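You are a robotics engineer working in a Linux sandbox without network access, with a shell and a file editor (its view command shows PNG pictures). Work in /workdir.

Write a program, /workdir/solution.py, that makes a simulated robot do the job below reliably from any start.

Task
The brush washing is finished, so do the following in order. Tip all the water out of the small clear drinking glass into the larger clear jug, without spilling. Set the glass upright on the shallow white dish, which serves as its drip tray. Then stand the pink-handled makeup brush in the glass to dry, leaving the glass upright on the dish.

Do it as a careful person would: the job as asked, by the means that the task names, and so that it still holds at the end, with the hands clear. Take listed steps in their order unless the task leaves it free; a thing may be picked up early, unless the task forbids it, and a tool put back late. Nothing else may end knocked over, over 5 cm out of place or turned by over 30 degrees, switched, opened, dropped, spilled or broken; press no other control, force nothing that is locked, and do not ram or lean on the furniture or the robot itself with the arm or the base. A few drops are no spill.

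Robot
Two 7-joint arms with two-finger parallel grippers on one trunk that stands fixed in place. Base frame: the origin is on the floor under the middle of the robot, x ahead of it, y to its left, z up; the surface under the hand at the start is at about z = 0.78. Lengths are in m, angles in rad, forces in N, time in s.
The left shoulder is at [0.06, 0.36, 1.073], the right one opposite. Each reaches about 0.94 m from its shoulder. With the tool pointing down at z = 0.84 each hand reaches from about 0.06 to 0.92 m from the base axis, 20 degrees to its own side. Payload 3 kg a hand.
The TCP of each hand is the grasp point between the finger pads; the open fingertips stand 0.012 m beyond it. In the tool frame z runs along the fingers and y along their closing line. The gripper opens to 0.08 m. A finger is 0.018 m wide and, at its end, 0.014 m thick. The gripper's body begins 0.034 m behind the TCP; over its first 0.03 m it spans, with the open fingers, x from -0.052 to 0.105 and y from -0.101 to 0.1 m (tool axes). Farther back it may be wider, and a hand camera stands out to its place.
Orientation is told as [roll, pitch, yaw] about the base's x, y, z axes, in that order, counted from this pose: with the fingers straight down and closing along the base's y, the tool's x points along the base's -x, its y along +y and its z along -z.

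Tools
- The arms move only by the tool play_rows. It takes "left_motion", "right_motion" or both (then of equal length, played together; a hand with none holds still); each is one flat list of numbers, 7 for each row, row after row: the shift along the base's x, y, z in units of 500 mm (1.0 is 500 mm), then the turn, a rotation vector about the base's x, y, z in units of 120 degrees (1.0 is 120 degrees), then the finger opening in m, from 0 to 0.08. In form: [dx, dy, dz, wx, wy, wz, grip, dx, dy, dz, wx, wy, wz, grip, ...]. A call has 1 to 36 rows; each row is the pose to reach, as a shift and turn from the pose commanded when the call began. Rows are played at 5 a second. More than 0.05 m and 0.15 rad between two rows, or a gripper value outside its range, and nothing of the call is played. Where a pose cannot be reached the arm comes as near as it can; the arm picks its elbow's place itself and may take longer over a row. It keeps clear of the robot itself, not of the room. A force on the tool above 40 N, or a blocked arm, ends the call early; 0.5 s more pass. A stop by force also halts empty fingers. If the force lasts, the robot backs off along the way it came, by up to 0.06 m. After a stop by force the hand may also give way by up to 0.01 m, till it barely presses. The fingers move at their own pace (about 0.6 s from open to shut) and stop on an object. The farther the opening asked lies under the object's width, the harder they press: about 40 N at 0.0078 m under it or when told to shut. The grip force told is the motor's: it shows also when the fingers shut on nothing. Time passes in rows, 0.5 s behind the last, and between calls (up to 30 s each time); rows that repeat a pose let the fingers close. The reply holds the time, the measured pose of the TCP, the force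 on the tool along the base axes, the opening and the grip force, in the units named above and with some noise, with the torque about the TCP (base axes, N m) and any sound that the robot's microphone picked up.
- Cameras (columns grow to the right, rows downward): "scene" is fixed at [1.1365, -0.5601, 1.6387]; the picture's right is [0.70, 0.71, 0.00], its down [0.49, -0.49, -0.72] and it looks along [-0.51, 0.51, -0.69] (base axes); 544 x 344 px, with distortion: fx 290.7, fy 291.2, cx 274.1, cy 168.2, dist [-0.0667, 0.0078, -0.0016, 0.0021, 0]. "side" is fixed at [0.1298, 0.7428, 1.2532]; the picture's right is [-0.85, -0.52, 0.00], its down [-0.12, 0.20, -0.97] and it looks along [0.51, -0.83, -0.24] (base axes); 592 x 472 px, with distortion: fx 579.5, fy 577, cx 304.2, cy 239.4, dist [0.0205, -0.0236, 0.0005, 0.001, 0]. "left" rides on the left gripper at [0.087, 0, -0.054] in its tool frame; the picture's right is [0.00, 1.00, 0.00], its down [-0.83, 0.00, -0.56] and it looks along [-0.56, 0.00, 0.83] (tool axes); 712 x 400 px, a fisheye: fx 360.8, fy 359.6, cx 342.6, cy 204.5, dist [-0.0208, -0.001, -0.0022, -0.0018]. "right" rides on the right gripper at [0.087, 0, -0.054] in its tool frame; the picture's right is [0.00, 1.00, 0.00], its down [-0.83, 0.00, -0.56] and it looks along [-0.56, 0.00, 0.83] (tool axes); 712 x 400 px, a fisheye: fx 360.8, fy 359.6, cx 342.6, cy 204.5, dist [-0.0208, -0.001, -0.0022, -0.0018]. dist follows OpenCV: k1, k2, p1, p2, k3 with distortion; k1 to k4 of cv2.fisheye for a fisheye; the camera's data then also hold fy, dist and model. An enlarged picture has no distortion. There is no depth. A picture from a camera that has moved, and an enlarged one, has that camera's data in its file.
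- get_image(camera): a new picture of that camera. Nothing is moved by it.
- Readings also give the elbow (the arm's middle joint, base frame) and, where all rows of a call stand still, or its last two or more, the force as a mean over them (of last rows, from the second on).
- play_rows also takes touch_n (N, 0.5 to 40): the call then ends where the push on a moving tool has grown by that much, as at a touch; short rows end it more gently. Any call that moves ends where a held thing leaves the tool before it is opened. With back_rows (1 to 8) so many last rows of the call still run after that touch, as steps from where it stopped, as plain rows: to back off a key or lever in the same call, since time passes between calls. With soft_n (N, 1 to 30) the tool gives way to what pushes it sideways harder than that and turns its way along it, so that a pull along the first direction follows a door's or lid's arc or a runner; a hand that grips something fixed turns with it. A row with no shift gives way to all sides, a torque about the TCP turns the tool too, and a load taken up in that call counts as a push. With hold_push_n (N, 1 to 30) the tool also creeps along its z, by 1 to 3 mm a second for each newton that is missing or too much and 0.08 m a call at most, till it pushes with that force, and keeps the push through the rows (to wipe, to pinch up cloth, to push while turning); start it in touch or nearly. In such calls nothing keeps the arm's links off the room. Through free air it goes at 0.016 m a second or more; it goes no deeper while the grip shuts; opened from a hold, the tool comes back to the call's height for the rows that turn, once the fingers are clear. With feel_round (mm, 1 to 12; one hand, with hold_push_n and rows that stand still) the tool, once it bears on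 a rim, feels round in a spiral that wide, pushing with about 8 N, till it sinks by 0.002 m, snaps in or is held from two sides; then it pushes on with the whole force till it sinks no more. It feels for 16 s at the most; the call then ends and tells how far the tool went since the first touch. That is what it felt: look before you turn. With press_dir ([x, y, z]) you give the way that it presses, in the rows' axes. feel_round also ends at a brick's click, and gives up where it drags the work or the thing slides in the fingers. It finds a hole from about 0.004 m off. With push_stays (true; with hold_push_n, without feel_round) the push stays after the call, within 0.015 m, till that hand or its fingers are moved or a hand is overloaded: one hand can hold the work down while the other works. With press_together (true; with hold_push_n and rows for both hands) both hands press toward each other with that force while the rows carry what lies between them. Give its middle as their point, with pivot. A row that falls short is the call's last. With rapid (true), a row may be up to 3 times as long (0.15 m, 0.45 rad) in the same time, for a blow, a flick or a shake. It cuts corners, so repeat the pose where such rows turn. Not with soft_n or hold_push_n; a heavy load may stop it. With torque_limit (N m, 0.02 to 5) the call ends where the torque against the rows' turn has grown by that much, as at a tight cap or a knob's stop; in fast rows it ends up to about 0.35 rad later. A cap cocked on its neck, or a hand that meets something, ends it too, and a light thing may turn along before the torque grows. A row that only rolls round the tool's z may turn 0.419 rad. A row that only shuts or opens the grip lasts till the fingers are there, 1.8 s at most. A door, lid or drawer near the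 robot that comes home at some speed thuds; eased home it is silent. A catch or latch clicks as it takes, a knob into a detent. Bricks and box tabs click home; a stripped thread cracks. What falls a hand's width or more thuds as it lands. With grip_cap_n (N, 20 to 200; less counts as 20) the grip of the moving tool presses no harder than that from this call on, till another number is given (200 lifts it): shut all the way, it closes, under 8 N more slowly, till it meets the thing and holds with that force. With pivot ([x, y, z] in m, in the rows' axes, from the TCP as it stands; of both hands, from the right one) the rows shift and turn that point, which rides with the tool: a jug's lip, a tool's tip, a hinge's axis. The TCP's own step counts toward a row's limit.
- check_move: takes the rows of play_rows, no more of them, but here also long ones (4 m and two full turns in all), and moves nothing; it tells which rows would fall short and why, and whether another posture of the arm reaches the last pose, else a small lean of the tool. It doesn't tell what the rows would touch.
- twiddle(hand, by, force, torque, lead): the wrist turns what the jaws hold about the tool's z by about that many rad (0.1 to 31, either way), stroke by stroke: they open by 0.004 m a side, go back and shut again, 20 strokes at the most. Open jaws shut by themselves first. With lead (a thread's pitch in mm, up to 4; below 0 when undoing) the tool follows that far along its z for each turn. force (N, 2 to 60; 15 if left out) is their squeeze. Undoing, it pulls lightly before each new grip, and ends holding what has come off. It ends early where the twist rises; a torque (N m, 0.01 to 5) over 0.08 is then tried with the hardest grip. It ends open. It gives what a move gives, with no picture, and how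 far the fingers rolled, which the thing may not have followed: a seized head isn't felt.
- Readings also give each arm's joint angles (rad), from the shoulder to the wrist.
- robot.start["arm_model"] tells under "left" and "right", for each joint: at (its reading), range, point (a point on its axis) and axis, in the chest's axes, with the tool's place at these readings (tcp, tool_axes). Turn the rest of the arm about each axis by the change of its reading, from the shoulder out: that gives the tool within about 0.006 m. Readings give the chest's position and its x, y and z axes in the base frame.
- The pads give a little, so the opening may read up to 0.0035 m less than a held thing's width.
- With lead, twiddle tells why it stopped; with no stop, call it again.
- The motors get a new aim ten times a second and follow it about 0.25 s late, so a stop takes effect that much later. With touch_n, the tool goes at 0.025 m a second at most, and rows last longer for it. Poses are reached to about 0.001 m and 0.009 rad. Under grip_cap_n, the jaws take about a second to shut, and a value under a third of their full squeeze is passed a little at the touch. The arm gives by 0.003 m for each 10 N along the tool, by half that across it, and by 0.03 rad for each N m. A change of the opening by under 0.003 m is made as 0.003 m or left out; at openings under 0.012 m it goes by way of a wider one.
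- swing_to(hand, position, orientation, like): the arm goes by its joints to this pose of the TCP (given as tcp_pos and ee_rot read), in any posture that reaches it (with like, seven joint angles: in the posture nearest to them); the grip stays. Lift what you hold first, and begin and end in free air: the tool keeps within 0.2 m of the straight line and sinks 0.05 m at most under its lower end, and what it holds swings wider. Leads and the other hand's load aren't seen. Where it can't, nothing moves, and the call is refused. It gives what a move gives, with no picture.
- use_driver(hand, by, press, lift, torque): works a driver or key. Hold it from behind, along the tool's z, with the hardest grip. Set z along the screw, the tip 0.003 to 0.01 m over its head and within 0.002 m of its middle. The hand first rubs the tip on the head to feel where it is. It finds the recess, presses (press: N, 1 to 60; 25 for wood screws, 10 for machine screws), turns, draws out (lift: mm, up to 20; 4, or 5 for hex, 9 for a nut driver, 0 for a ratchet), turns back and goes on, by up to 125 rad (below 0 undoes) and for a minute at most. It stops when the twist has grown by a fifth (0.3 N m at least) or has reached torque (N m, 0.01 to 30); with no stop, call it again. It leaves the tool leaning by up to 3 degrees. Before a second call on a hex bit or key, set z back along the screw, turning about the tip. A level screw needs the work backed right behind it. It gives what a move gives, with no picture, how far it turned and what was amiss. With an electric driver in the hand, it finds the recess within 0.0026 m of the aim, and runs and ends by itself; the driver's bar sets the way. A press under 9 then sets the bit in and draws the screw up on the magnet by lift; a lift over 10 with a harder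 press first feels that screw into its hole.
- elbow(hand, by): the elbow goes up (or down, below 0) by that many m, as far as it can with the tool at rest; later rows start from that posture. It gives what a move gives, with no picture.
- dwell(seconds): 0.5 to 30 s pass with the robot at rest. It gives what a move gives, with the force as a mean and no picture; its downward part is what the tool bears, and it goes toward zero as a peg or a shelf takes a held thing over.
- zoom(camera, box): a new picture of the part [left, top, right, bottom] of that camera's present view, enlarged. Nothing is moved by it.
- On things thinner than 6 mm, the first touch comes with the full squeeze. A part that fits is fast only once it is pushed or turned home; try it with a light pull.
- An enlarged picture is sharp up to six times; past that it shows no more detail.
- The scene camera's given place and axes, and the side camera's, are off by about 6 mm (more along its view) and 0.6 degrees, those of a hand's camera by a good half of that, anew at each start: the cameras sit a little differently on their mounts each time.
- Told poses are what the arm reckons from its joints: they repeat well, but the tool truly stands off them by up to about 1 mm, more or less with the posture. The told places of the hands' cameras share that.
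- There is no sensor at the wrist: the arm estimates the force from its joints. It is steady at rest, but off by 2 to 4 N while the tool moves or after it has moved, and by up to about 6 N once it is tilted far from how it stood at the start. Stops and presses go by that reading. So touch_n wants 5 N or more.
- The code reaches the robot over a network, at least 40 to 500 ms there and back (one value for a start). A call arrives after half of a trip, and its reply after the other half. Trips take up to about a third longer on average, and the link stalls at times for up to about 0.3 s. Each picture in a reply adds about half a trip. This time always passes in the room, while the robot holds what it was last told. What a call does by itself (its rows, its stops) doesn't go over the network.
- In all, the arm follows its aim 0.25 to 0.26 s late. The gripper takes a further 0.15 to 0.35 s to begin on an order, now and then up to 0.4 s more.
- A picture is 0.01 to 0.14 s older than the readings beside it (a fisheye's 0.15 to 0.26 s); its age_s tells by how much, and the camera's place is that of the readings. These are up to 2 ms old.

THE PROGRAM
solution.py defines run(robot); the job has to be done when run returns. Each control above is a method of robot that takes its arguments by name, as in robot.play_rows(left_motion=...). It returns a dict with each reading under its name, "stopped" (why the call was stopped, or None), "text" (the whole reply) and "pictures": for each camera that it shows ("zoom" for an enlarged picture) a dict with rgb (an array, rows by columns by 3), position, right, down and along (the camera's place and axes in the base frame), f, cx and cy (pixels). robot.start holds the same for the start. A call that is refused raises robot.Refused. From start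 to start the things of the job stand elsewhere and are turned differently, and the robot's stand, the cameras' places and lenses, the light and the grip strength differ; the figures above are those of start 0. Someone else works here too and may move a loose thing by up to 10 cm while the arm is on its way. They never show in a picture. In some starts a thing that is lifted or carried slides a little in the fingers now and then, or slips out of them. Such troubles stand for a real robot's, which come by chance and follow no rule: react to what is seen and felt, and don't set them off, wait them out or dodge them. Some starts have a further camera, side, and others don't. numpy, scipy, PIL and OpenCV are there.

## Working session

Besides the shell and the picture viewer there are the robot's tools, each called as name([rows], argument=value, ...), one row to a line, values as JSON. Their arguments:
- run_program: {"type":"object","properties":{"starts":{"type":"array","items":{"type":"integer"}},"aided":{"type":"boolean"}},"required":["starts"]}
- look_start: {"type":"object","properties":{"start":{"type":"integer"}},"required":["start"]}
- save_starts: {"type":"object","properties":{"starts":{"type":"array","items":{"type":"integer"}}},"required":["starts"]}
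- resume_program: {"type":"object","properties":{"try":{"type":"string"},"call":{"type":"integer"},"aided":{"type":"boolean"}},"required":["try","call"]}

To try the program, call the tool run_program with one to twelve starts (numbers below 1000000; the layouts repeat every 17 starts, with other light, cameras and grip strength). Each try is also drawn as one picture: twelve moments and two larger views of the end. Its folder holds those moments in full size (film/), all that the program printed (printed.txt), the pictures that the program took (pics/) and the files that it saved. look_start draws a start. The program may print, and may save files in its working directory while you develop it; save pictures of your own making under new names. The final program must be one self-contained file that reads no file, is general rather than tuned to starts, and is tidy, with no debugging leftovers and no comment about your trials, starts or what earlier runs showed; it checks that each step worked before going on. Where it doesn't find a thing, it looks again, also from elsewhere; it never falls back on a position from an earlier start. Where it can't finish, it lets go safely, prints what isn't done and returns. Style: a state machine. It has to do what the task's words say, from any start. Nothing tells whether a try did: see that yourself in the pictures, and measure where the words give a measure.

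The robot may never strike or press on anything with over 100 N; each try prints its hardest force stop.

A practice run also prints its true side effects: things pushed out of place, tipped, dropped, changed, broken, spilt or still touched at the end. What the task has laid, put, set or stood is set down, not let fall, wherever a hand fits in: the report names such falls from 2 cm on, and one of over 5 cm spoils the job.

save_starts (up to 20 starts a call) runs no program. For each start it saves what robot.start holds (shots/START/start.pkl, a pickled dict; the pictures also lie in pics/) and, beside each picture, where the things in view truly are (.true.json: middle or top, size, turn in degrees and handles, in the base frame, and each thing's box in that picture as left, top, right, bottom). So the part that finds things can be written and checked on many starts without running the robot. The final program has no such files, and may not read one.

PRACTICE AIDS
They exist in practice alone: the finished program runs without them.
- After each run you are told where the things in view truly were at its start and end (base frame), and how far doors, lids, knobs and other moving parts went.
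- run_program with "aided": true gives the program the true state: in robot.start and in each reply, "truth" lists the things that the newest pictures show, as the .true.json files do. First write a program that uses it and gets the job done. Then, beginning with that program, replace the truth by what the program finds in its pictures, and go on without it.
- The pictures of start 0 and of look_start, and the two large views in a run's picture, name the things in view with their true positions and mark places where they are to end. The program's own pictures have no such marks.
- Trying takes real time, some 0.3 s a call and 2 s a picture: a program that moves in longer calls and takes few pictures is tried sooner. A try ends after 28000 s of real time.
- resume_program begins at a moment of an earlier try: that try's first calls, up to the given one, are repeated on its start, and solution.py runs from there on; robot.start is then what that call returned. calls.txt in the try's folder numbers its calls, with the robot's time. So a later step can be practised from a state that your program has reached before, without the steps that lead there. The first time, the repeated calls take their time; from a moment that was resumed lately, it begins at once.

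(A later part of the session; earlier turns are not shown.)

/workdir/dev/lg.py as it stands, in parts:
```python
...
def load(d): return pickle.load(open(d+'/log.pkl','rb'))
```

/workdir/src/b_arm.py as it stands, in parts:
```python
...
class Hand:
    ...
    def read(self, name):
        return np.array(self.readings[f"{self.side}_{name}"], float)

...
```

```bash
cd /workdir; cat dev/stub_job.py; cat dev/common.py dev/lg.py dev/sheet.py
```

```text
class View:
    def __init__(s,p,shift): s.p=p
GRIP_HEIGHT,GRIP_DIP,GRIP_AHEAD=0.055,rad(4.5),0.0055
def glass_grip(foot,yaw): return foot+GRIP_HEIGHT*UP-GRIP_AHEAD*heading(yaw),aim(yaw,GRIP_DIP)
def backed(pose,yaw,by): return pose[0]-by*heading(yaw),pose[1]
def lookout(place,yaw): return at(place,TABLE+.26)-.10*heading(yaw),aim(yaw,rad(35))
def run(robot):
    try: go(robot)
    except Setback as e: say('SETBACK',e); print('SETBACK',e)
    finally: pickle.dump(LOG,open('log.pkl','wb')); open('dbg.txt','w').write('\n'.join(TXT))
import pickle
LOG=[];TXT=[]
np.set_printoptions(precision=4,suppress=True,linewidth=200)
def say(*a): TXT.append(' '.join(str(x) for x in a))
def go(robot):
    rd=dict(robot.start); L,R=Hand(robot,'left',rd),Hand(robot,'right',rd); L.other,R.other=R,L
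    T={}
    def upd():
        for t in rd['truth']:
            n=t['name']
            if n not in ('rinse glass','water jug','trinket dish','makeup brush'): continue
            if n=='makeup brush' and abs(t['centre'][1]+.03)<.005 and abs(t['yaw']-176)<1.5: continue
            if n in T and n in still and apart(T[n]['centre'],t['centre'])>.004: say('MOVED',n,T[n]['centre'],t['centre'],'t',rd['time'])
            T[n]=t
    still={'rinse glass','water jug','trinket dish','makeup brush'}
    upd()
    def snap(h,name):
        v=h.look(); upd(); LOG.append((name,h.side,v.p,dict(T={k:dict(x) for k,x in T.items()},pose=h.pose,other=h.other.pose,width=h.width)))
        say(name,'t',rd['time'],h.pose[0],'w',h.width,'F',h.read('ft_force'),'q',h.read('joint angles'),rd['stopped'])
    def inhand(h,n):
        t=T[n]; p,Q=h.pose; say('   inhand',n,Q.T@(np.array(t['centre'])-p),'tilt',t['tilt'],'yaw',t['yaw'],t['centre'])
    def jug():
        J=T['water jug']; return at(J['centre'],TABLE)-.0135*heading(rad(J['yaw']))
    def place(n): return at(T[n]['centre'],TABLE)
    def posts(): return [(*jug()[:2],JUG_HANDLE,TABLE+JUG_HEIGHT)]
    def choose(h,opts,ps,**k):
        pl=h.planner(ps); r=pl.choose(opts,**k); say('plan',r and r[0],r and r[1],np.array(getattr(pl,'report',0)))
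        if r is None: raise Setback('no plan')
        return r
    def goto(h,pose):
        h.travel(choose(h,[(0,0,[pose])],[])[1],posts())
    def watch(h,pt,az0,far=.30,high=.32):
        opts=[]; dep=np.arctan2(high,far)
        for az in az0+rad(np.arange(-40,41,10)):
            cam=pt-far*heading(az)+high*UP
            for A in (aim(az,dep-rad(34)),aim(az+np.pi,np.pi-dep-rad(34))):
                opts.append((round(az,2),abs(az-az0),[(cam-A@[.087,0,-.054],A)]))
        h.travel(choose(h,opts,posts())[1],posts())
    goto(L,(np.array([.5,.24,1.22]),aim(np.pi,rad(80)))); snap(L,'surveyL')
    goto(R,(np.array([.5,-.24,1.22]),aim(np.pi,rad(80)))); snap(R,'surveyR')
    if jug()[0]<.45:
        goto(L,(np.array([.33,.24,1.22]),aim(np.pi,rad(80)))); snap(L,'surveyL')
        goto(R,(np.array([.33,-.24,1.22]),aim(np.pi,rad(80)))); snap(R,'surveyR')
    watch(R,place('trinket dish'),rad(80),.26,.36); snap(R,'d_watch')
    for _ in range(3):
        g=place('rinse glass')
        def way(yaw): G=glass_grip(g,yaw); return [lookout(g,yaw),backed(G,yaw,.065),G]
        yaw,q=choose(L,[(y,.5*abs(y+rad(40)),way(y)) for y in rad(np.arange(-110,31,10))],posts())
        L.travel(q,posts()); snap(L,'g_hover')
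        if apart(g,place('rinse glass'))>.005: continue
        L.glide(way(yaw)[1]); snap(L,'g_pre')
        if apart(g,place('rinse glass'))>.005: L.glide(raised(L.pose,.2)); continue
        L.feel(way(yaw)[2],.005,7); snap(L,'g_in')
        if apart(g,place('rinse glass'))>.005: L.glide(backed(L.pose,yaw,.065)); L.glide(raised(L.pose,.2)); continue
        break
    L.fingers(0,grip_cap_n=45); snap(L,'g_shut'); still.discard('rinse glass'); inhand(L,'rinse glass')
    p,Q=L.pose; foot=Q.T@(g-p); L.load=np.array([[*(foot+Q.T@UP*z),.045] for z in (.025,.07)])
    L.glide(raised(L.pose,.19)); snap(L,'g_up'); inhand(L,'rinse glass')
    lip=Q.T@(g+GLASS_HEIGHT*UP+GLASS_RIM*heading(yaw)-p)
    def pour(yaw,t):
        A=aim(yaw,GRIP_DIP+t); return at(j,TABLE+JUG_HEIGHT+max(.016+GLASS_HEIGHT*np.cos(t),.022))-.01*heading(yaw)-A@lip,A
    def jlook(yaw): return at(j,TABLE+.24)-.16*heading(yaw),aim(yaw,GRIP_DIP+rad(30))
    for _ in range(3):
        j=jug()
        yaw,_=choose(L,[(y,.1*abs(y-yaw),[L.pose,jlook(y)]+[pour(y,rad(t)) for t in (40,75,112)]) for y in rad(np.arange(-160,91,10))],[],from_here=True)
        L.glide(jlook(yaw),step=.018); snap(L,'j_look'); inhand(L,'rinse glass')
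        if apart(j,jug())>.005: continue
        L.glide(pour(yaw,rad(40)),step=.018); snap(L,'j_near'); inhand(L,'rinse glass')
        if apart(j,jug())>.005: L.glide(jlook(yaw)); continue
        break
    L.play([pour(yaw,rad(t)) for t in np.arange(42,112.1,2)]); L.wait(2); snap(L,'drained'); inhand(L,'rinse glass')
    L.play([pour(yaw,rad(t)) for t in np.arange(108,74,-4)]); snap(L,'emptied')
    L.glide(raised(L.pose,.1))
    for _ in range(3):
        d=place('trinket dish')
        def way(yaw): G=glass_grip(d+DISH_FLOOR*UP,yaw); return [lookout(d,yaw),raised(G,.04),G,backed(G,yaw,.065),raised(backed(G,yaw,.065),.16)]
        yaw,q=choose(L,[(y,.1*abs(y+rad(10)),way(y)) for y in rad(np.arange(-110,61,10))],posts())
        L.travel(q,posts()); snap(L,'d_hover'); inhand(L,'rinse glass')
        if apart(d,place('trinket dish'))>.005: continue
        L.glide(way(yaw)[1]); snap(L,'d_near'); snap(R,'d_nearR'); inhand(L,'rinse glass')
        if apart(d,place('trinket dish'))>.005: L.glide(way(yaw)[0]); continue
        break
    W=way(yaw); L.glide(raised(W[2],.014)); say('touch',L.feel(raised(W[2],-.008),.0015,6),L.pose[0][2]-W[2][0][2]); snap(L,'d_touch'); snap(R,'d_touchR'); inhand(L,'rinse glass')
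    L.fingers(OPEN); L.load=NO_LOAD; L.glide(backed(L.pose,yaw,.065),step=.01); snap(L,'d_back'); say(T['rinse glass'],T['trinket dish']['centre']); still.add('rinse glass')
    L.glide(W[4]); snap(L,'d_up'); snap(R,'d_upR')
    def posts(): return [(*jug()[:2],JUG_HANDLE,TABLE+JUG_HEIGHT),(*place('rinse glass')[:2],GLASS_RIM,TABLE+DISH_FLOOR+GLASS_HEIGHT)]
    watch(L,place('rinse glass')+.11*UP,rad(-80),.33,.26); snap(L,'s_watch')
    HOLD=.114; PRE=rad(10); LEAN=rad(15)
    for _ in range(3):
        B=T['makeup brush']; by=rad(B['yaw']); b=place('makeup brush'); tip=b-.0865*heading(by)
        G=(at(tip+HOLD*heading(by),TABLE+.015),aim(by+np.pi,np.pi/2-PRE)@np.diag([-1,-1,1]))
        lk=(at(b+.03*heading(by),TABLE+.2),aim(by,rad(80)))
        W=[lk,raised(G,.06),G]
        _,q=choose(R,[(0,0,W)],posts()); R.travel(q,posts()); snap(R,'b_hover')
        if apart(b,place('makeup brush'))>.005: continue
        R.opening=.045
        R.glide(W[1]); snap(R,'b_near')
        if apart(b,place('makeup brush'))>.005: R.glide(W[0]); continue
        break
    R.glide(raised(G,.02)); say('touch',R.feel(G,.004,7)); R.fingers(0,grip_cap_n=40); snap(R,'b_shut'); still.discard('makeup brush'); inhand(R,'makeup brush')
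    axis=G[1].T@heading(by); tipin=-HOLD*axis; R.load=np.array([[*(axis*s),.02] for s in (-.1,-.05,.04)])
    R.glide(raised(G,.22)); snap(R,'b_up'); inhand(R,'makeup brush')
    for _ in range(3):
        g=place('rinse glass')
        def way(yaw):
            A=aim(yaw,PRE+LEAN); S=(at(g,TABLE+DISH_FLOOR+GLASS_FLOOR)-.016*heading(yaw)-A@tipin,A)
            return [raised(backed(S,yaw,.06),.2),raised(S,.115),S,raised(backed(S,yaw,.05),.04),raised(backed(S,yaw,.08),.16)]
        reach=np.arctan2(*(g-R.arm.shoulder)[1::-1])
        yaw,q=choose(R,[(y,.2*abs(y-reach),way(y)) for y in reach+rad(np.arange(-80,81,10))],posts()[:1])
        W=way(yaw); R.travel(q,posts()); snap(L,'s_hoverL'); inhand(R,'makeup brush')
        if apart(g,place('rinse glass'))>.005: continue
        R.glide(W[1]); snap(L,'s_nearL'); inhand(R,'makeup brush')
        if apart(g,place('rinse glass'))>.005: continue
        break
    R.glide(raised(W[2],.02)); say('touch',R.feel(raised(W[2],-.003),.0015,5),R.pose[0][2]-W[2][0][2]); snap(L,'s_inL'); inhand(R,'makeup brush')
    R.fingers(.05); R.load=NO_LOAD; R.glide(W[3],step=.012); snap(R,'s_back'); R.glide(W[4]); snap(R,'s_up'); snap(L,'s_upL')
    say(T['makeup brush'],T['rinse glass'])
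import numpy as np, cv2, pickle
from scipy.spatial.transform import Rotation as Rot
R0=np.diag([-1.,1.,-1.])
def tool_R(rpy): return Rot.from_euler('xyz',rpy).as_matrix()@R0
def rpy_of(R): return Rot.from_matrix(R@R0).as_euler('xyz')
def project(p,P):
    P=np.asarray(P,float); d=P-p['position']
    x,y,z=d@p['right'],d@p['down'],d@p['along']
    fy=p.get('fy',p['f']); k=p.get('dist')
    if p.get('model')=='fisheye':
        r=np.hypot(x,y)+1e-12; t=np.arctan2(r,z); t2=t*t
        s=t*(1+t2*(k[0]+t2*(k[1]+t2*(k[2]+t2*k[3]))))/r
        a,b=x*s,y*s
    else:
        a,b=x/z,y/z
        if k is not None:
            r2=a*a+b*b; g=1+r2*(k[0]+r2*(k[1]+r2*k[4]))
            a,b=a*g+2*k[2]*a*b+k[3]*(r2+2*a*a),b*g+k[2]*(r2+2*b*b)+2*k[3]*a*b
    return np.stack([p['cx']+p['f']*a,p['cy']+fy*b],-1)
import pickle,glob,numpy as np
np.set_printoptions(precision=4,suppress=True,linewidth=200)
def load(d): return pickle.load(open(d+'/log.pkl','rb'))
import sys,pickle,cv2,numpy as np
L=pickle.load(open(sys.argv[1]+'/log.pkl','rb')); sel=sys.argv[2].split(',') if len(sys.argv)>2 and sys.argv[2] else None; W=int(sys.argv[3]) if len(sys.argv)>3 else 480; n=int(sys.argv[4]) if len(sys.argv)>4 else 3
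ims=[]
for name,c,p,r in L:
    if sel and name not in sel and c not in sel: continue
    im=p['rgb'][...,::-1]; H=W*400//712; s=min(W/im.shape[1],H/im.shape[0]); im=cv2.resize(im,None,fx=s,fy=s,interpolation=cv2.INTER_AREA); o=np.zeros((H,W,3),np.uint8); o[:im.shape[0],:im.shape[1]]=im[:H,:W]
    cv2.putText(o,name,(4,16),0,.55,(0,0,255),2); ims.append(o)
while len(ims)%n: ims.append(ims[0]*0)
cv2.imwrite('/tmp/a.png',np.vstack([np.hstack(ims[i:i+n]) for i in range(0,len(ims),n)]))
```

```bash
cd /workdir; python3 - <<'E'
import re
s=open('dev/stub_job.py').read()
s=s.replace("""            if n=='makeup brush' and abs(t['centre'][1]+.03)<.005 and abs(t['yaw']-176)<1.5: continue
""","""            if n=='makeup brush' and abs(t['yaw']-176)<2.5 and t['centre'][1]>-.12 and t['centre'][2]<.8: continue
""")
open('dev/stub_job.py','w').write(s)
E
python3 - <<'E'
import json,glob
for s in range(17):
    f=glob.glob(f'/workdir/shots/{s}/**/*scene*.true.json',recursive=True)[0]
    T=json.load(open(f))
    T=T if isinstance(T,list) else T.get('things',T)
    print(s,[( [round(x,3) for x in t['centre']],t['yaw']) for t in T if t['name']=='makeup brush'])
E
cat src/a_head.py src/b_arm.py dev/stub_job.py > solution.py; python3 dev/sheet.py runs/006_start0 "" 400 4
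```

```text
0 [([0.692, -0.426, 0.796], -162.0)]
1 [([0.806, -0.235, 0.796], 63.0)]
2 [([0.755, -0.307, 0.796], 89.0)]
3 [([0.62, -0.355, 0.796], 16.0)]
4 [([0.594, -0.442, 0.796], -91.0)]
5 [([0.653, -0.279, 0.796], 179.0)]
6 [([0.632, -0.35, 0.796], -83.0)]
7 [([0.702, -0.561, 0.796], -25.0)]
8 [([0.64, -0.407, 0.796], -59.0)]
9 [([0.313, -0.427, 0.796], -80.0), ([0.64, -0.03, 0.796], 176.0)]
10 [([0.567, -0.278, 0.796], -69.0)]
11 [([0.683, -0.367, 0.796], 80.0)]
12 [([0.744, -0.325, 0.796], 82.0)]
13 [([0.738, -0.273, 0.796], 5.0)]
14 [([0.807, -0.284, 0.796], 30.0)]
15 [([0.612, -0.381, 0.796], 6.0)]
16 [([0.676, -0.448, 0.796], 75.0)]
```

View /tmp/a.png

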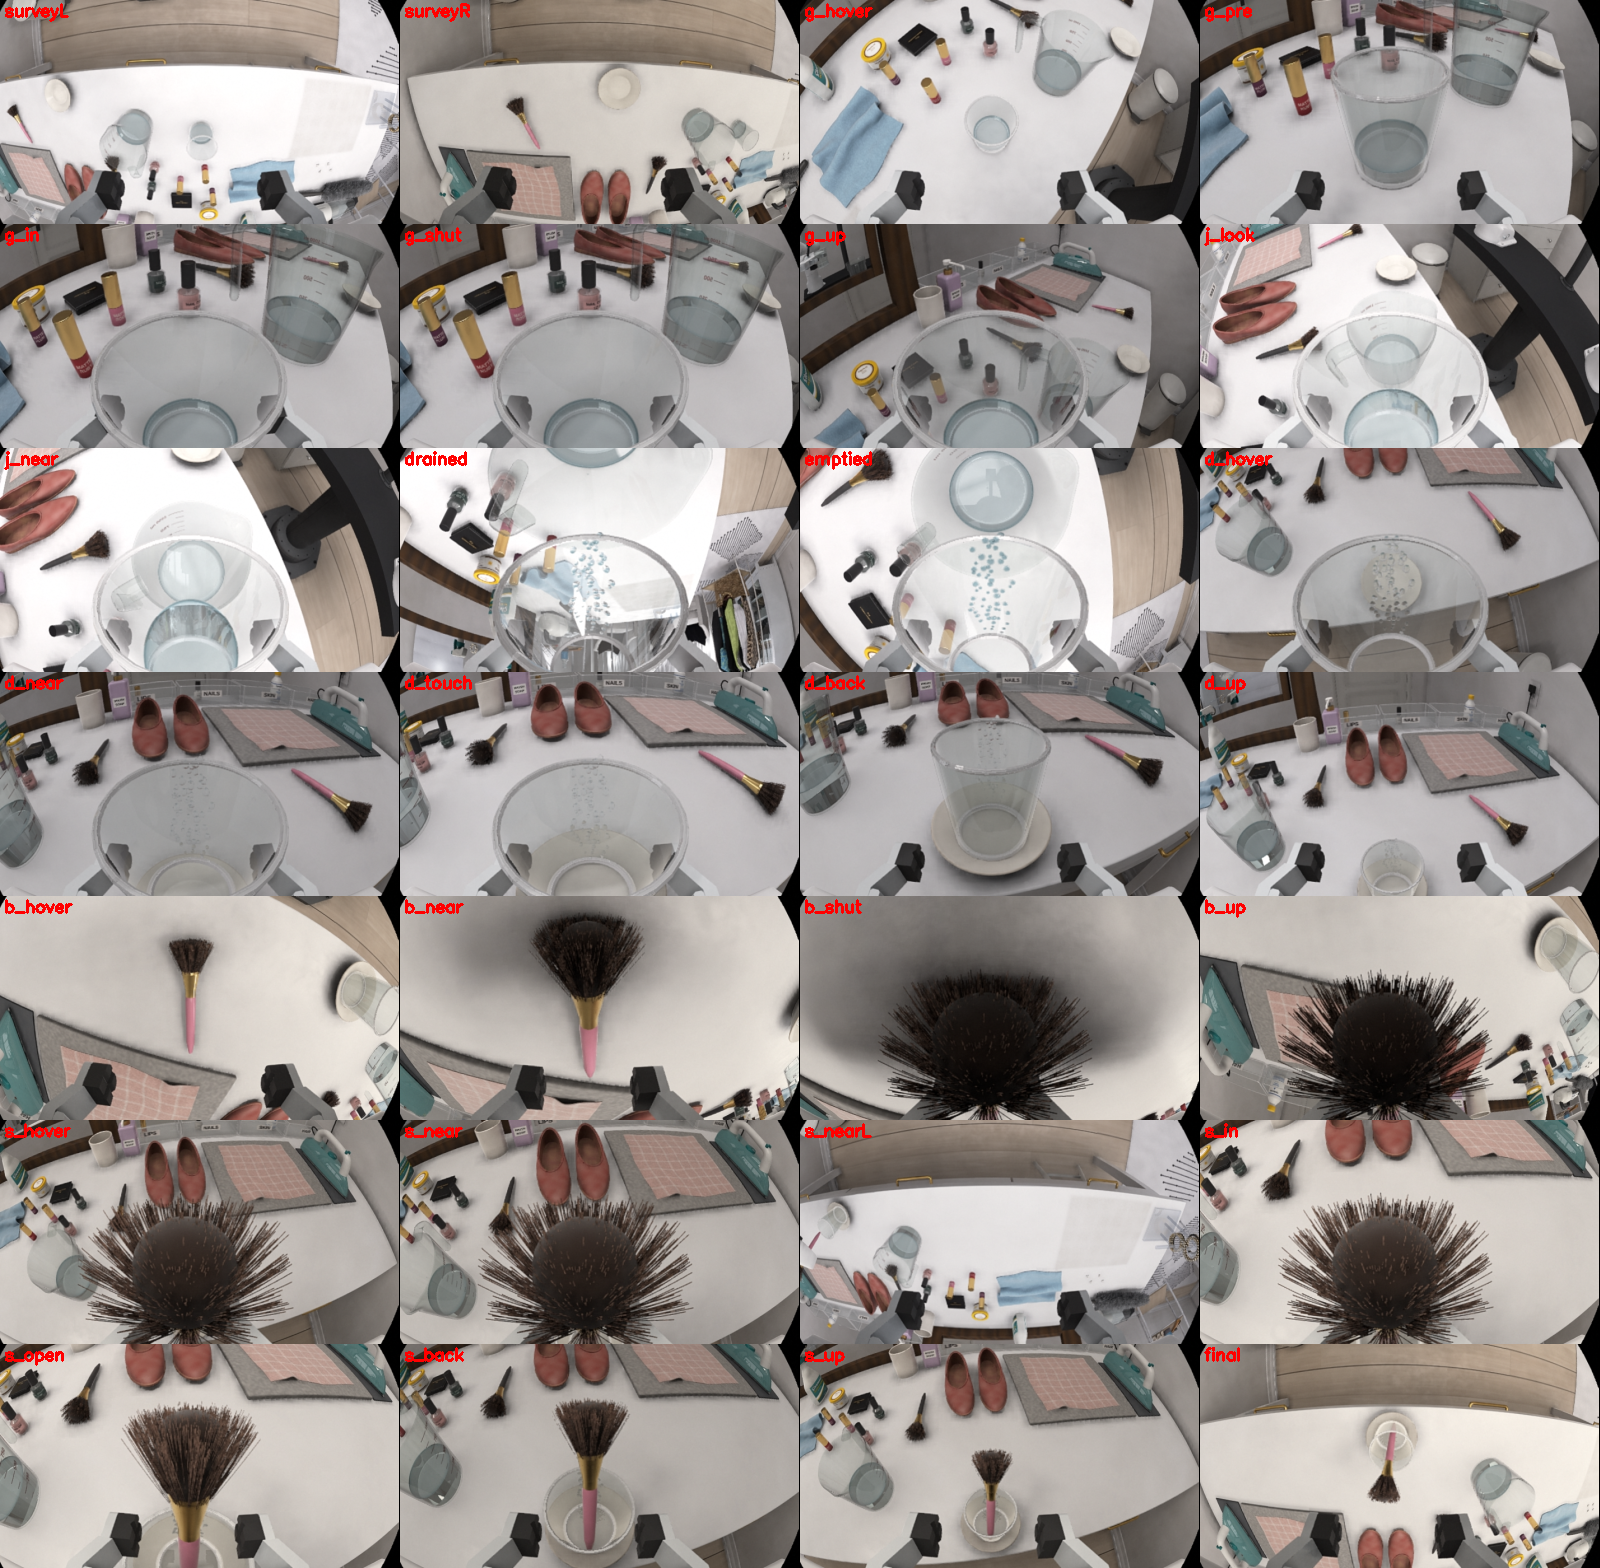

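run_program(starts=[10,11,12,13,14,15,16,18,19,20,23,24], aided=true)

```text
start 10: the program ran to its end; ended at 101 s after 71 calls; force stops 0; side effects: none; picture: runs/012_start10/film.png
truly, at the start (base frame, m): rinse glass middle [0.685, 0.296, 0.828], turned 156.0 degrees; water jug middle [0.638, 0.111, 0.852], turned -89.0 degrees; trinket dish middle [0.611, -0.075, 0.792], turned 117.0 degrees; makeup brush middle [0.567, -0.278, 0.796], turned -69.0 degrees
truly, at the end (base frame, m): rinse glass middle [0.612, -0.075, 0.836], turned -145.0 degrees; water jug middle [0.638, 0.111, 0.852], turned -89.0 degrees; trinket dish middle [0.612, -0.075, 0.792], turned 118.0 degrees; makeup brush middle [0.625, -0.07, 0.871], turned 46.0 degrees; polish cap middle [0.78, 0.12, 0.821], turned 90.0 degrees; makeup brush middle [0.84, -0.03, 0.796], turned 176.0 degrees; lipstick cap middle [0.79, 0.28, 0.83], turned 90.0 degrees; nail polish middle [0.78, 0.12, 0.805], turned 90.0 degrees; lipstick cap middle [0.84, 0.2, 0.83], turned 90.0 degrees; lipstick middle [0.79, 0.28, 0.814], turned 90.0 degrees; polish cap middle [0.87, 0.1, 0.821], turned 110.0 degrees; lipstick middle [0.84, 0.2, 0.814], turned 90.0 degrees; nail polish middle [0.87, 0.1, 0.805], turned 110.0 degrees
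truly, parts that move: glass cleaner trigger turns from 0 (shut) to 20 (open) degrees: -0 at the start, -0 to -0 on the way, -0 at the end; middle table drawer slides from 0 (shut) to 330 (open) mm: 0 at the start, 0 to 0 on the way, 0 at the end; powder compact lid turns from 0 (shut) to 115 (open) degrees: -0 at the start, -0 to -0 on the way, -0 at the end; right table drawer slides from 0 (shut) to 330 (open) mm: 0 at the start, 0 to 0 on the way, 0 at the end

start 11: the program ran to its end; ended at 100 s after 73 calls; force stops 0; side effects: none; picture: runs/012_start11/film.png
truly, at the start (base frame, m): rinse glass middle [0.757, 0.242, 0.828], turned 143.0 degrees; water jug middle [0.643, 0.064, 0.852], turned 176.0 degrees; trinket dish middle [0.614, -0.178, 0.792], turned -31.0 degrees; makeup brush middle [0.683, -0.367, 0.796], turned 80.0 degrees
truly, at the end (base frame, m): rinse glass middle [0.616, -0.176, 0.836], turned 178.0 degrees; water jug middle [0.643, 0.064, 0.852], turned 176.0 degrees; trinket dish middle [0.615, -0.176, 0.792], turned -29.0 degrees; makeup brush middle [0.626, -0.169, 0.871], turned 47.0 degrees; polish cap middle [0.83, 0.12, 0.821], turned 90.0 degrees; nail polish middle [0.83, 0.12, 0.805], turned 90.0 degrees; makeup brush middle [0.89, -0.03, 0.796], turned 176.0 degrees
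truly, parts that move: middle table drawer slides from 0 (shut) to 330 (open) mm: 0 at the start, 0 to 0 on the way, 0 at the end; powder compact lid turns from 0 (shut) to 115 (open) degrees: -0 at the start, -0 to -0 on the way, -0 at the end; right table drawer slides from 0 (shut) to 330 (open) mm: 0 at the start, 0 to 0 on the way, 0 at the end

start 12: the program ran to its end; ended at 137 s after 74 calls; force stops 0; side effects: none; picture: runs/012_start12/film.png
truly, at the start (base frame, m): rinse glass middle [0.662, 0.286, 0.828], turned 25.0 degrees; water jug middle [0.696, 0.09, 0.852], turned -179.0 degrees; trinket dish middle [0.74, -0.12, 0.792], turned -168.0 degrees; makeup brush middle [0.744, -0.325, 0.796], turned 82.0 degrees
truly, at the end (base frame, m): rinse glass middle [0.74, -0.119, 0.836], turned 66.0 degrees; water jug middle [0.696, 0.09, 0.852], turned -179.0 degrees; trinket dish middle [0.741, -0.12, 0.792], turned -168.0 degrees; makeup brush middle [0.753, -0.115, 0.87], turned 34.0 degrees; polish cap middle [0.93, 0.07, 0.821], turned 90.0 degrees; makeup brush middle [0.99, -0.08, 0.796], turned 176.0 degrees; lipstick cap middle [0.94, 0.23, 0.83], turned 90.0 degrees; nail polish middle [0.93, 0.07, 0.805], turned 90.0 degrees; lipstick cap middle [0.99, 0.15, 0.83], turned 90.0 degrees; lipstick middle [0.94, 0.23, 0.814], turned 90.0 degrees; polish cap middle [1.02, 0.05, 0.821], turned 110.0 degrees; lipstick middle [0.99, 0.15, 0.814], turned 90.0 degrees
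truly, parts that move: middle table drawer slides from 0 (shut) to 330 (open) mm: 0 at the start, 0 to 0 on the way, 0 at the end; left table drawer slides from 0 (shut) to 330 (open) mm: 0 at the start, 0 to 0 on the way, 0 at the end; right table drawer slides from 0 (shut) to 330 (open) mm: 0 at the start, 0 to 0 on the way, 0 at the end

start 13: the program ran to its end; ended at 110 s after 74 calls; force stops 0; side effects: none; picture: runs/012_start13/film.png
truly, at the start (base frame, m): rinse glass middle [0.741, 0.261, 0.828], turned -5.0 degrees; water jug middle [0.594, 0.079, 0.852], turned -154.0 degrees; trinket dish middle [0.651, -0.114, 0.792], turned 96.0 degrees; makeup brush middle [0.738, -0.273, 0.796], turned 5.0 degrees
truly, at the end (base frame, m): rinse glass middle [0.652, -0.114, 0.836], turned 56.0 degrees; water jug middle [0.594, 0.079, 0.852], turned -154.0 degrees; trinket dish middle [0.652, -0.114, 0.792], turned 96.0 degrees; makeup brush middle [0.658, -0.103, 0.871], turned 50.0 degrees; polish cap middle [0.83, 0.07, 0.821], turned 90.0 degrees; makeup brush middle [0.89, -0.08, 0.796], turned 176.0 degrees; lipstick cap middle [0.84, 0.23, 0.83], turned 90.0 degrees; nail polish middle [0.83, 0.07, 0.805], turned 90.0 degrees; lipstick cap middle [0.89, 0.15, 0.83], turned 90.0 degrees; lipstick middle [0.84, 0.23, 0.814], turned 90.0 degrees; lipstick middle [0.89, 0.15, 0.814], turned 90.0 degrees; polish cap middle [0.92, 0.05, 0.821], turned 110.0 degrees
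truly, parts that move: powder compact lid turns from 0 (shut) to 115 (open) degrees: -0 at the start, -0 to -0 on the way, -0 at the end; soap pump slides from 0 (shut) to 13 (open) mm: -0 at the start, -0 to -0 on the way, -0 at the end

start 14: the program ran to its end; ended at 74 s after 48 calls; force stops 0; side effects: none; picture: runs/012_start14/film.png
truly, at the start (base frame, m): rinse glass middle [0.743, 0.315, 0.828], turned -133.0 degrees; water jug middle [0.74, 0.027, 0.852], turned -166.0 degrees; trinket dish middle [0.628, -0.139, 0.792], turned -24.0 degrees; makeup brush middle [0.807, -0.284, 0.796], turned 30.0 degrees
truly, at the end (base frame, m): rinse glass middle [0.628, -0.139, 0.836], turned -103.0 degrees; water jug middle [0.74, 0.027, 0.852], turned -166.0 degrees; trinket dish middle [0.628, -0.139, 0.792], turned -24.0 degrees; makeup brush middle [0.807, -0.284, 0.796], turned 30.0 degrees; polish cap middle [0.88, 0.07, 0.821], turned 90.0 degrees; nail polish middle [0.88, 0.07, 0.805], turned 90.0 degrees; lipstick cap middle [0.89, 0.23, 0.83], turned 90.0 degrees
truly, parts that move: middle table drawer slides from 0 (shut) to 330 (open) mm: 0 at the start, 0 to 0 on the way, 0 at the end; powder compact lid turns from 0 (shut) to 115 (open) degrees: -0 at the start, -0 to -0 on the way, -0 at the end
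SETBACK no plan

start 15: the program ran to its end; ended at 112 s after 74 calls; force stops 0; side effects: none; picture: runs/012_start15/film.png
truly, at the start (base frame, m): rinse glass middle [0.622, 0.337, 0.828], turned -123.0 degrees; water jug middle [0.571, 0.152, 0.852], turned 41.0 degrees; trinket dish middle [0.574, -0.042, 0.792], turned 77.0 degrees; makeup brush middle [0.612, -0.381, 0.796], turned 6.0 degrees
truly, at the end (base frame, m): rinse glass middle [0.576, -0.041, 0.836], turned -67.0 degrees; water jug middle [0.571, 0.152, 0.852], turned 41.0 degrees; trinket dish middle [0.575, -0.042, 0.792], turned 77.0 degrees; makeup brush middle [0.577, -0.028, 0.87], turned 73.0 degrees; makeup brush middle [0.84, -0.03, 0.796], turned 176.0 degrees; polish cap middle [0.78, 0.12, 0.821], turned 90.0 degrees; lipstick cap middle [0.79, 0.28, 0.83], turned 90.0 degrees; nail polish middle [0.78, 0.12, 0.805], turned 90.0 degrees; lipstick middle [0.79, 0.28, 0.814], turned 90.0 degrees; lipstick cap middle [0.84, 0.2, 0.83], turned 90.0 degrees; polish cap middle [0.87, 0.1, 0.821], turned 110.0 degrees; lipstick middle [0.84, 0.2, 0.814], turned 90.0 degrees
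truly, parts that move: middle table drawer slides from 0 (shut) to 330 (open) mm: 0 at the start, 0 to 0 on the way, 0 at the end; powder compact lid turns from 0 (shut) to 115 (open) degrees: -0 at the start, -0 to -0 on the way, -0 at the end; right table drawer slides from 0 (shut) to 330 (open) mm: 0 at the start, 0 to 0 on the way, 0 at the end

start 16: the program ran to its end; ended at 113 s after 73 calls; force stops 0; side effects: none; picture: runs/012_start16/film.png
truly, at the start (base frame, m): rinse glass middle [0.735, 0.447, 0.828], turned 145.0 degrees; water jug middle [0.725, 0.046, 0.852], turned 66.0 degrees; trinket dish middle [0.646, -0.181, 0.792], turned 103.0 degrees; makeup brush middle [0.676, -0.448, 0.796], turned 75.0 degrees
truly, at the end (base frame, m): rinse glass middle [0.648, -0.181, 0.836], turned 176.0 degrees; water jug middle [0.725, 0.046, 0.852], turned 66.0 degrees; trinket dish middle [0.647, -0.181, 0.792], turned 104.0 degrees; makeup brush middle [0.66, -0.176, 0.87], turned 35.0 degrees; polish cap middle [0.88, 0.07, 0.821], turned 90.0 degrees; nail polish middle [0.88, 0.07, 0.805], turned 90.0 degrees; makeup brush middle [0.94, -0.08, 0.796], turned 176.0 degrees; lipstick cap middle [0.89, 0.23, 0.83], turned 90.0 degrees
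truly, parts that move: left table drawer slides from 0 (shut) to 330 (open) mm: 0 at the start, 0 to 0 on the way, 0 at the end; glass cleaner trigger turns from 0 (shut) to 20 (open) degrees: -0 at the start, -0 to -0 on the way, -0 at the end; powder compact lid turns from 0 (shut) to 115 (open) degrees: -0 at the start, -0 to -0 on the way, -0 at the end; middle table drawer slides from 0 (shut) to 330 (open) mm: 0 at the start, 0 to 0 on the way, 0 at the end; right table drawer slides from 0 (shut) to 330 (open) mm: 0 at the start, 0 to 0 on the way, 0 at the end

start 18: the program ran to its end; ended at 105 s after 58 calls; force stops 0; side effects: blush brush is still touched; picture: runs/012_start18/film.png
truly, at the start (base frame, m): rinse glass middle [0.732, 0.442, 0.828], turned -150.0 degrees; water jug middle [0.723, 0.052, 0.852], turned 18.0 degrees; trinket dish middle [0.629, -0.16, 0.792], turned -65.0 degrees; makeup brush middle [0.806, -0.235, 0.796], turned 63.0 degrees
truly, at the end (base frame, m): rinse glass middle [0.63, -0.16, 0.836], turned -120.0 degrees; water jug middle [0.723, 0.052, 0.852], turned 18.0 degrees; trinket dish middle [0.63, -0.16, 0.792], turned -65.0 degrees; makeup brush middle [0.806, -0.233, 0.99], turned 63.0 degrees; makeup brush middle [0.94, -0.08, 0.796], turned 176.0 degrees; red flat shoe middle [1.03, -0.192, 0.813], turned -90.0 degrees; red flat shoe middle [1.03, -0.287, 0.813], turned -90.0 degrees; polish cap middle [0.88, 0.07, 0.821], turned 90.0 degrees; polish cap middle [0.97, 0.05, 0.821], turned 110.0 degrees; nail polish middle [0.88, 0.07, 0.805], turned 90.0 degrees; nail polish middle [0.97, 0.05, 0.805], turned 110.0 degrees; soap pump middle [1.183, -0.105, 0.943],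 slid to -0.0 (shut 0.0, open 0.013); lipstick cap middle [0.94, 0.15, 0.83], turned 90.0 degrees; middle table drawer middle [0.769, 0.049, 0.671], slid to 0.0 (shut 0.0, open 0.33); brush soap bottle middle [1.2, -0.105, 0.85], turned 90.0 degrees; lipstick middle [0.94, 0.15, 0.814], turned 90.0 degrees
truly, parts that move: left table drawer slides from 0 (shut) to 330 (open) mm: 0 at the start, 0 to 0 on the way, 0 at the end; middle table drawer slides from 0 (shut) to 330 (open) mm: 0 at the start, 0 to 0 on the way, 0 at the end; glass cleaner trigger turns from 0 (shut) to 20 (open) degrees: -0 at the start, -0 to -0 on the way, -0 at the end; powder compact lid turns from 0 (shut) to 115 (open) degrees: -0 at the start, -0 to -0 on the way, -0 at the end; right table drawer slides from 0 (shut) to 330 (open) mm: 0 at the start, 0 to 0 on the way, 0 at the end; soap pump slides from 0 (shut) to 13 (open) mm: -0 at the start, -0 to -0 on the way, -0 at the end
SETBACK the right hand fell short of its goal

start 19: the program ran to its end; ended at 117 s after 72 calls; force stops 0; side effects: none; picture: runs/012_start19/film.png
truly, at the start (base frame, m): rinse glass middle [0.564, 0.358, 0.828], turned -140.0 degrees; water jug middle [0.667, 0.08, 0.852], turned -46.0 degrees; trinket dish middle [0.586, -0.179, 0.792], turned -53.0 degrees; makeup brush middle [0.755, -0.307, 0.796], turned 89.0 degrees
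truly, at the end (base frame, m): rinse glass middle [0.587, -0.179, 0.836], turned -99.0 degrees; water jug middle [0.667, 0.08, 0.852], turned -46.0 degrees; trinket dish middle [0.587, -0.179, 0.792], turned -52.0 degrees; makeup brush middle [0.598, -0.172, 0.87], turned 48.0 degrees; polish cap middle [0.83, 0.07, 0.821], turned 90.0 degrees; nail polish middle [0.83, 0.07, 0.805], turned 90.0 degrees; makeup brush middle [0.89, -0.08, 0.796], turned 176.0 degrees
truly, parts that move: left table drawer slides from 0 (shut) to 330 (open) mm: 0 at the start, 0 to 0 on the way, 0 at the end; middle table drawer slides from 0 (shut) to 330 (open) mm: 0 at the start, 0 to 0 on the way, 0 at the end; powder compact lid turns from 0 (shut) to 115 (open) degrees: -0 at the start, -0 to -0 on the way, -0 at the end; soap pump slides from 0 (shut) to 13 (open) mm: -0 at the start, -0 to -0 on the way, -0 at the end; right table drawer slides from 0 (shut) to 330 (open) mm: 0 at the start, 0 to 0 on the way, 0 at the end

start 20: the program ran to its end; ended at 22 s after 17 calls; force stops 0; side effects: rinse glass tipped; spilled 59 ml or g; something was spilt; picture: runs/012_start20/film.png
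truly, at the start (base frame, m): rinse glass middle [0.651, 0.284, 0.828], turned -88.0 degrees; water jug middle [0.631, 0.095, 0.852], turned 137.0 degrees; trinket dish middle [0.592, -0.11, 0.792], turned -153.0 degrees; makeup brush middle [0.62, -0.355, 0.796], turned 16.0 degrees
truly, at the end (base frame, m): rinse glass middle [0.575, 0.272, 0.816], turned -88.0 degrees; water jug middle [0.631, 0.095, 0.852], turned 137.0 degrees; trinket dish middle [0.592, -0.11, 0.792], turned -153.0 degrees; makeup brush middle [0.62, -0.355, 0.796], turned 16.0 degrees; lipstick cap middle [0.84, 0.23, 0.83], turned 90.0 degrees; lipstick middle [0.84, 0.23, 0.814], turned 90.0 degrees; lipstick cap middle [0.89, 0.15, 0.83], turned 90.0 degrees; polish cap middle [0.83, 0.07, 0.821], turned 90.0 degrees; lipstick middle [0.89, 0.15, 0.814], turned 90.0 degrees; nail polish middle [0.83, 0.07, 0.805], turned 90.0 degrees; lipstick cap middle [0.95, 0.26, 0.83], turned 90.0 degrees; lipstick middle [0.95, 0.26, 0.814], turned 90.0 degrees; microfiber cloth middle [0.925, 0.44, 0.791], its own corners [[0.993, 0.332, 0.783], [1.013, 0.564, 0.784], [0.833, 0.552, 0.783], [0.854, 0.314, 0.785]], 69% lying open; polish cap middle [0.92, 0.05, 0.821], turned 110.0 degrees; middle table drawer middle [0.719, 0.049, 0.671], slid to 0.0 (shut 0.0, open 0.33); nail polish middle [0.92, 0.05, 0.805], turned 110.0 degrees
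truly, parts that move: middle table drawer slides from 0 (shut) to 330 (open) mm: 0 at the start, 0 to 0 on the way, 0 at the end; left table drawer slides from 0 (shut) to 330 (open) mm: 0 at the start, 0 to 0 on the way, 0 at the end
SETBACK the left hand was stopped: stopped in row 6 (left hand): the held thing left the tool; the commanded pose is now the measured one

start 23: the program ran to its end; ended at 101 s after 73 calls; force stops 0; side effects: none; picture: runs/012_start23/film.png
truly, at the start (base frame, m): rinse glass middle [0.681, 0.251, 0.828], turned -141.0 degrees; water jug middle [0.699, 0.022, 0.852], turned 146.0 degrees; trinket dish middle [0.633, -0.175, 0.792], turned -31.0 degrees; makeup brush middle [0.632, -0.35, 0.796], turned -83.0 degrees
truly, at the end (base frame, m): rinse glass middle [0.634, -0.176, 0.836], turned -111.0 degrees; water jug middle [0.699, 0.022, 0.852], turned 146.0 degrees; trinket dish middle [0.634, -0.175, 0.792], turned -32.0 degrees; makeup brush middle [0.647, -0.172, 0.87], turned 34.0 degrees; polish cap middle [0.88, 0.07, 0.821], turned 90.0 degrees; nail polish middle [0.88, 0.07, 0.805], turned 90.0 degrees; makeup brush middle [0.94, -0.08, 0.796], turned 176.0 degrees
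truly, parts that move: powder compact lid turns from 0 (shut) to 115 (open) degrees: -0 at the start, -0 to -0 on the way, -0 at the end; middle table drawer slides from 0 (shut) to 330 (open) mm: 0 at the start, 0 to 0 on the way, 0 at the end; right table drawer slides from 0 (shut) to 330 (open) mm: 0 at the start, 0 to 0 on the way, 0 at the end

start 24: the program ran to its end; ended at 74 s after 46 calls; force stops 0; side effects: none; picture: runs/012_start24/film.png
truly, at the start (base frame, m): rinse glass middle [0.564, 0.322, 0.828], turned 110.0 degrees; water jug middle [0.677, -0.006, 0.852], turned -26.0 degrees; trinket dish middle [0.665, -0.246, 0.792], turned -170.0 degrees; makeup brush middle [0.702, -0.561, 0.796], turned -25.0 degrees
truly, at the end (base frame, m): rinse glass middle [0.666, -0.245, 0.839], turned 176.0 degrees; water jug middle [0.677, -0.006, 0.852], turned -26.0 degrees; trinket dish middle [0.666, -0.245, 0.792], turned -171.0 degrees; makeup brush middle [0.702, -0.561, 0.796], turned -25.0 degrees; polish cap middle [0.83, 0.02, 0.821], turned 90.0 degrees; nail polish middle [0.83, 0.02, 0.805], turned 90.0 degrees; right table drawer middle [0.719, -0.63, 0.671], slid to 0.0 (shut 0.0, open 0.33); lipstick cap middle [0.89, 0.1, 0.83], turned 90.0 degrees; polish cap middle [0.92, 0.0, 0.821], turned 110.0 degrees; lipstick cap middle [0.84, 0.18, 0.83], turned 90.0 degrees; makeup brush middle [0.89, -0.13, 0.796], turned 176.0 degrees; lipstick middle [0.89, 0.1, 0.814], turned 90.0 degrees; lipstick middle [0.84, 0.18, 0.814], turned 90.0 degrees; cotton neckerchief middle [0.97, -0.59, 0.793], its own corners [[1.111, -0.726, 0.793], [1.107, -0.46, 0.793], [0.834, -0.463, 0.793], [0.841, -0.726,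 0.793]], 98% lying open; nail polish middle [0.92, 0.0, 0.805], turned 110.0 degrees; wool pressing mat middle [0.97, -0.595, 0.786], turned 90.0 degrees
truly, parts that move: right table drawer slides from 0 (shut) to 330 (open) mm: 0 at the start, 0 to 0 on the way, 0 at the end; left table drawer slides from 0 (shut) to 330 (open) mm: 0 at the start, 0 to 0 on the way, 0 at the end; middle table drawer slides from 0 (shut) to 330 (open) mm: 0 at the start, 0 to 0 on the way, 0 at the end; powder compact lid turns from 0 (shut) to 115 (open) degrees: -0 at the start, -0 to -0 on the way, -0 at the end
SETBACK no plan
```

```bash
cd /workdir; grep -h -E "MOVED|SETBACK" runs/012_*/dbg.txt | cut -c1-200 | head -20; echo; cut -c1-260 runs/012_start20/dbg.txt; echo; for s in 14 24 18; do echo S$s; grep -E "^plan|SETBACK" runs/012_start$s/dbg.txt | cut -c1-200; done; tail -5 runs/012_start18/dbg.txt | cut -c1-250; tail -8 runs/012_start20/calls.txt | cut -c1-200
```

```text
SETBACK no plan
SETBACK the right hand fell short of its goal
SETBACK the left hand was stopped: stopped in row 6 (left hand): the held thing left the tool; the commanded pose is now the measured one
MOVED makeup brush [0.702, -0.561, 0.796] [0.89, -0.13, 0.796] t 29.2
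MOVED makeup brush [0.89, -0.13, 0.796] [0.702, -0.561, 0.796] t 40.4
MOVED makeup brush [0.702, -0.561, 0.796] [0.89, -0.13, 0.796] t 40.4
MOVED makeup brush [0.89, -0.13, 0.796] [0.702, -0.561, 0.796] t 43.4
MOVED makeup brush [0.702, -0.561, 0.796] [0.89, -0.13, 0.796] t 43.4
MOVED makeup brush [0.89, -0.13, 0.796] [0.702, -0.561, 0.796] t 52.8
MOVED makeup brush [0.702, -0.561, 0.796] [0.89, -0.13, 0.796] t 52.8
MOVED makeup brush [0.89, -0.13, 0.796] [0.702, -0.561, 0.796] t 55.6
MOVED makeup brush [0.702, -0.561, 0.796] [0.89, -0.13, 0.796] t 55.6
MOVED makeup brush [0.89, -0.13, 0.796] [0.702, -0.561, 0.796] t 55.6
MOVED makeup brush [0.702, -0.561, 0.796] [0.89, -0.13, 0.796] t 55.6
MOVED makeup brush [0.89, -0.13, 0.796] [0.702, -0.561, 0.796] t 60.5
MOVED makeup brush [0.702, -0.561, 0.796] [0.89, -0.13, 0.796] t 60.5
MOVED makeup brush [0.89, -0.13, 0.796] [0.702, -0.561, 0.796] t 60.5
MOVED makeup brush [0.702, -0.561, 0.796] [0.89, -0.13, 0.796] t 60.5
MOVED makeup brush [0.89, -0.13, 0.796] [0.702, -0.561, 0.796] t 64.8
MOVED makeup brush [0.702, -0.561, 0.796] [0.89, -0.13, 0.796] t 64.8

plan 0 [ 0.2439 -0.2147  0.0028  1.8974  0.0429  1.6283  0.2449] [0.0477 0.1991 1.1395 0.3264]
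surveyL t 1.6 [0.5    0.24   1.2203] w 0.0799 F [ 0.5 -0.8  0.6] q [ 0.225 -0.216  0.019  1.897  0.047  1.627  0.237] None
plan 0 [ 0.2437 -0.2155  0.0022  1.898   0.0428  1.6284  0.245 ] [0.042  0.2301 1.1388 0.3264]
surveyR t 3.6 [ 0.4996 -0.2401  1.2198] w 0.0799 F [ 0.1 -1.3  0.3] q [ 0.188 -0.22   0.052  1.902  0.052  1.623  0.234] None
plan 1.4 [ 0.127  -0.1349  0.0226  2.1814  0.0378  1.0851 -1.264 ] [0.1286 0.2113 0.8555 0.3242]
d_watch t 7.8 [ 0.5622 -0.2791  1.0894] w 0.0799 F [-2.5 -1.4 -1.6] q [ 0.143 -0.136  0.007  2.18   0.033  1.086 -1.264] None
plan -0.6981317007977318 [-0.0874 -0.1958  0.0231  2.5315  1.567   0.605   1.0773] [0.2211 0.0488 0.5048 0.2138]
g_hover t 12.2 [0.574  0.3489 1.0396] w 0.0799 F [ 0.3 -0.8 -0.7] q [-0.054 -0.197 -0.01   2.532  1.567  0.6    1.075] None
g_pre t 15.0 [0.5977 0.3291 0.8356] w 0.0799 F [-0.7  0.6 -2.5] q [-0.161  0.543 -0.061  2.416  2.215  1.401  0.162] None
g_in t 18.6 [0.6466 0.2871 0.8342] w 0.0799 F [-1.5  0.3 -1.2] q [-0.103  0.602  0.003  2.279  2.311  1.311  0.194] None
g_shut t 20.1 [0.6466 0.2874 0.8344] w 0.0736 F [-1.5  0.5 -1.5] q [-0.105  0.602  0.003  2.279  2.309  1.312  0.195] None
   inhand rinse glass [-0.0059 -0.0003  0.006 ] tilt 0 yaw -88.0 [0.651, 0.284, 0.828]
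SETBACK the left hand was stopped: stopped in row 6 (left hand): the held thing left the tool; the commanded pose is now the measured one

S14
plan 0 [ 0.2438 -0.2145  0.002   1.8964  0.0427  1.6289  0.2447] [0.038  0.1617 1.1405 0.3263]
plan 0 [ 0.2434 -0.2142  0.003   1.8961  0.043   1.6289  0.245 ] [0.0264 0.2291 1.1407 0.3263]
plan 1.4 [ 0.1019 -0.0378 -0.0139  2.0694  0.0341  1.1018 -1.3237] [0.1324 0.2302 0.9675 0.3189]
plan -0.6981317007977318 [-0.178   0.0662  0.0585  2.2325  1.475   0.6412  1.1376] [0.228  0.0796 0.6656 0.1739]
plan -1.7453292519943295 [-0.234  0.326  0.143  2.086  2.129  0.99   0.571] [0.6079 0.1604 0.22   0.1092]
plan -0.17453292519943295 [ 0.8095  0.2271  0.0345  2.0296 -1.5051  0.5392 -1.2286] [0.4887 0.0485 0.5396 0.1461]
plan -1.4 [ 0.4344  0.0129 -0.0244  1.9671  0.3059  1.0081 -1.1304] [0.207  0.1998 1.0698 0.3149]
plan None None 0
SETBACK no plan
S24
plan 0 [ 0.2434 -0.2143  0.003   1.8962  0.0429  1.6291  0.2448] [0.0403 0.1772 1.1407 0.3263]
plan 0 [ 0.2437 -0.2153  0.0021  1.8969  0.0428  1.6292  0.245 ] [0.0227 0.2301 1.1399 0.3263]
plan 1.4 [-0.5374  0.3763 -0.0046  1.8531  1.0722  1.6269  0.8317] [0.1529 0.3034 1.1838 0.2636]
plan -1.0471975511965976 [-0.4322 -0.2258  0.0341  2.5412  1.1679  1.0937  0.9649] [0.3643 0.0731 0.4834 0.2195]
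plan -2.0943951023931953 [-0.4    0.035  0.087  2.513  1.698  1.388  0.586] [0.4154 0.0861 0.2844 0.1251]
plan 0.0 [ 0.9757  0.6044  0.0141  1.4757 -1.1896  0.835  -1.4011] [0.8908 0.0396 0.4848 0.0259]
plan -1.4 [ 0.4923  0.2668  0.0495  1.6411  0.2552  1.0423 -0.9658] [0.2036 0.1985 1.1911 0.283 ]
plan None None 0
SETBACK no plan
S18
plan 0 [ 0.2429 -0.2144  0.0037  1.8967  0.0432  1.6286  0.2452] [0.045  0.0455 1.1402 0.3263]
plan 0 [ 0.2441 -0.2153  0.0017  1.8978  0.0427  1.6286  0.245 ] [0.0777 0.2288 1.1391 0.3263]
plan 1.4 [ 0.1137 -0.0401 -0.0648  2.0721  0.0321  1.1027 -1.3613] [0.1438 0.2298 0.9647 0.319 ]
plan -0.6981317007977318 [-0.2757  0.1279 -0.1245  2.1476  1.3227  0.8655  1.1141] [0.2437 0.0678 0.8717 0.1657]
plan -1.9198621771937625 [-0.374  0.361  0.031  2.044  1.92   1.152  0.679] [0.3429 0.1587 0.2874 0.1461]
plan -0.17453292519943295 [ 0.8029  0.2717  0.072   1.9708 -1.4764  0.5697 -1.2516] [0.6205 0.0369 0.5698 0.1352]
plan -1.4 [ 0.4638  0.044  -0.0209  1.9311  0.3005  1.004  -1.0949] [0.1998 0.1985 1.1058 0.3121]
plan 0 [ 0.7457  1.0499 -1.057   1.133   1.0459  1.348   1.825 ] [ 2.4363  0.0267  0.03   -0.0072]
SETBACK the right hand fell short of its goal
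b_near t 95.8 [ 0.8182 -0.2111  0.855 ] w 0.045 F [1.1 1.5 0.9] q [ 0.618  1.344 -1.011  0.785  0.85   1.436  2.033] None
touch False
b_shut t 101.7 [ 0.8188 -0.2107  0.7946] w 0.0189 F [ 1.1 -0.6  2.1] q [ 0.574  1.44  -0.963  0.712  0.846  1.377  2.061] None
   inhand makeup brush [-0.0273 -0.0005  0.0035] tilt 0 yaw 63.0 [0.806, -0.235, 0.796]
SETBACK the right hand fell short of its goal
10 12.4 s get_image
11 15.0 s play_rows
12 15.1 s get_image
13 18.6 s play_rows
14 18.8 s get_image
15 20.1 s play_rows
16 20.3 s get_image
17 22.3 s play_rows
```

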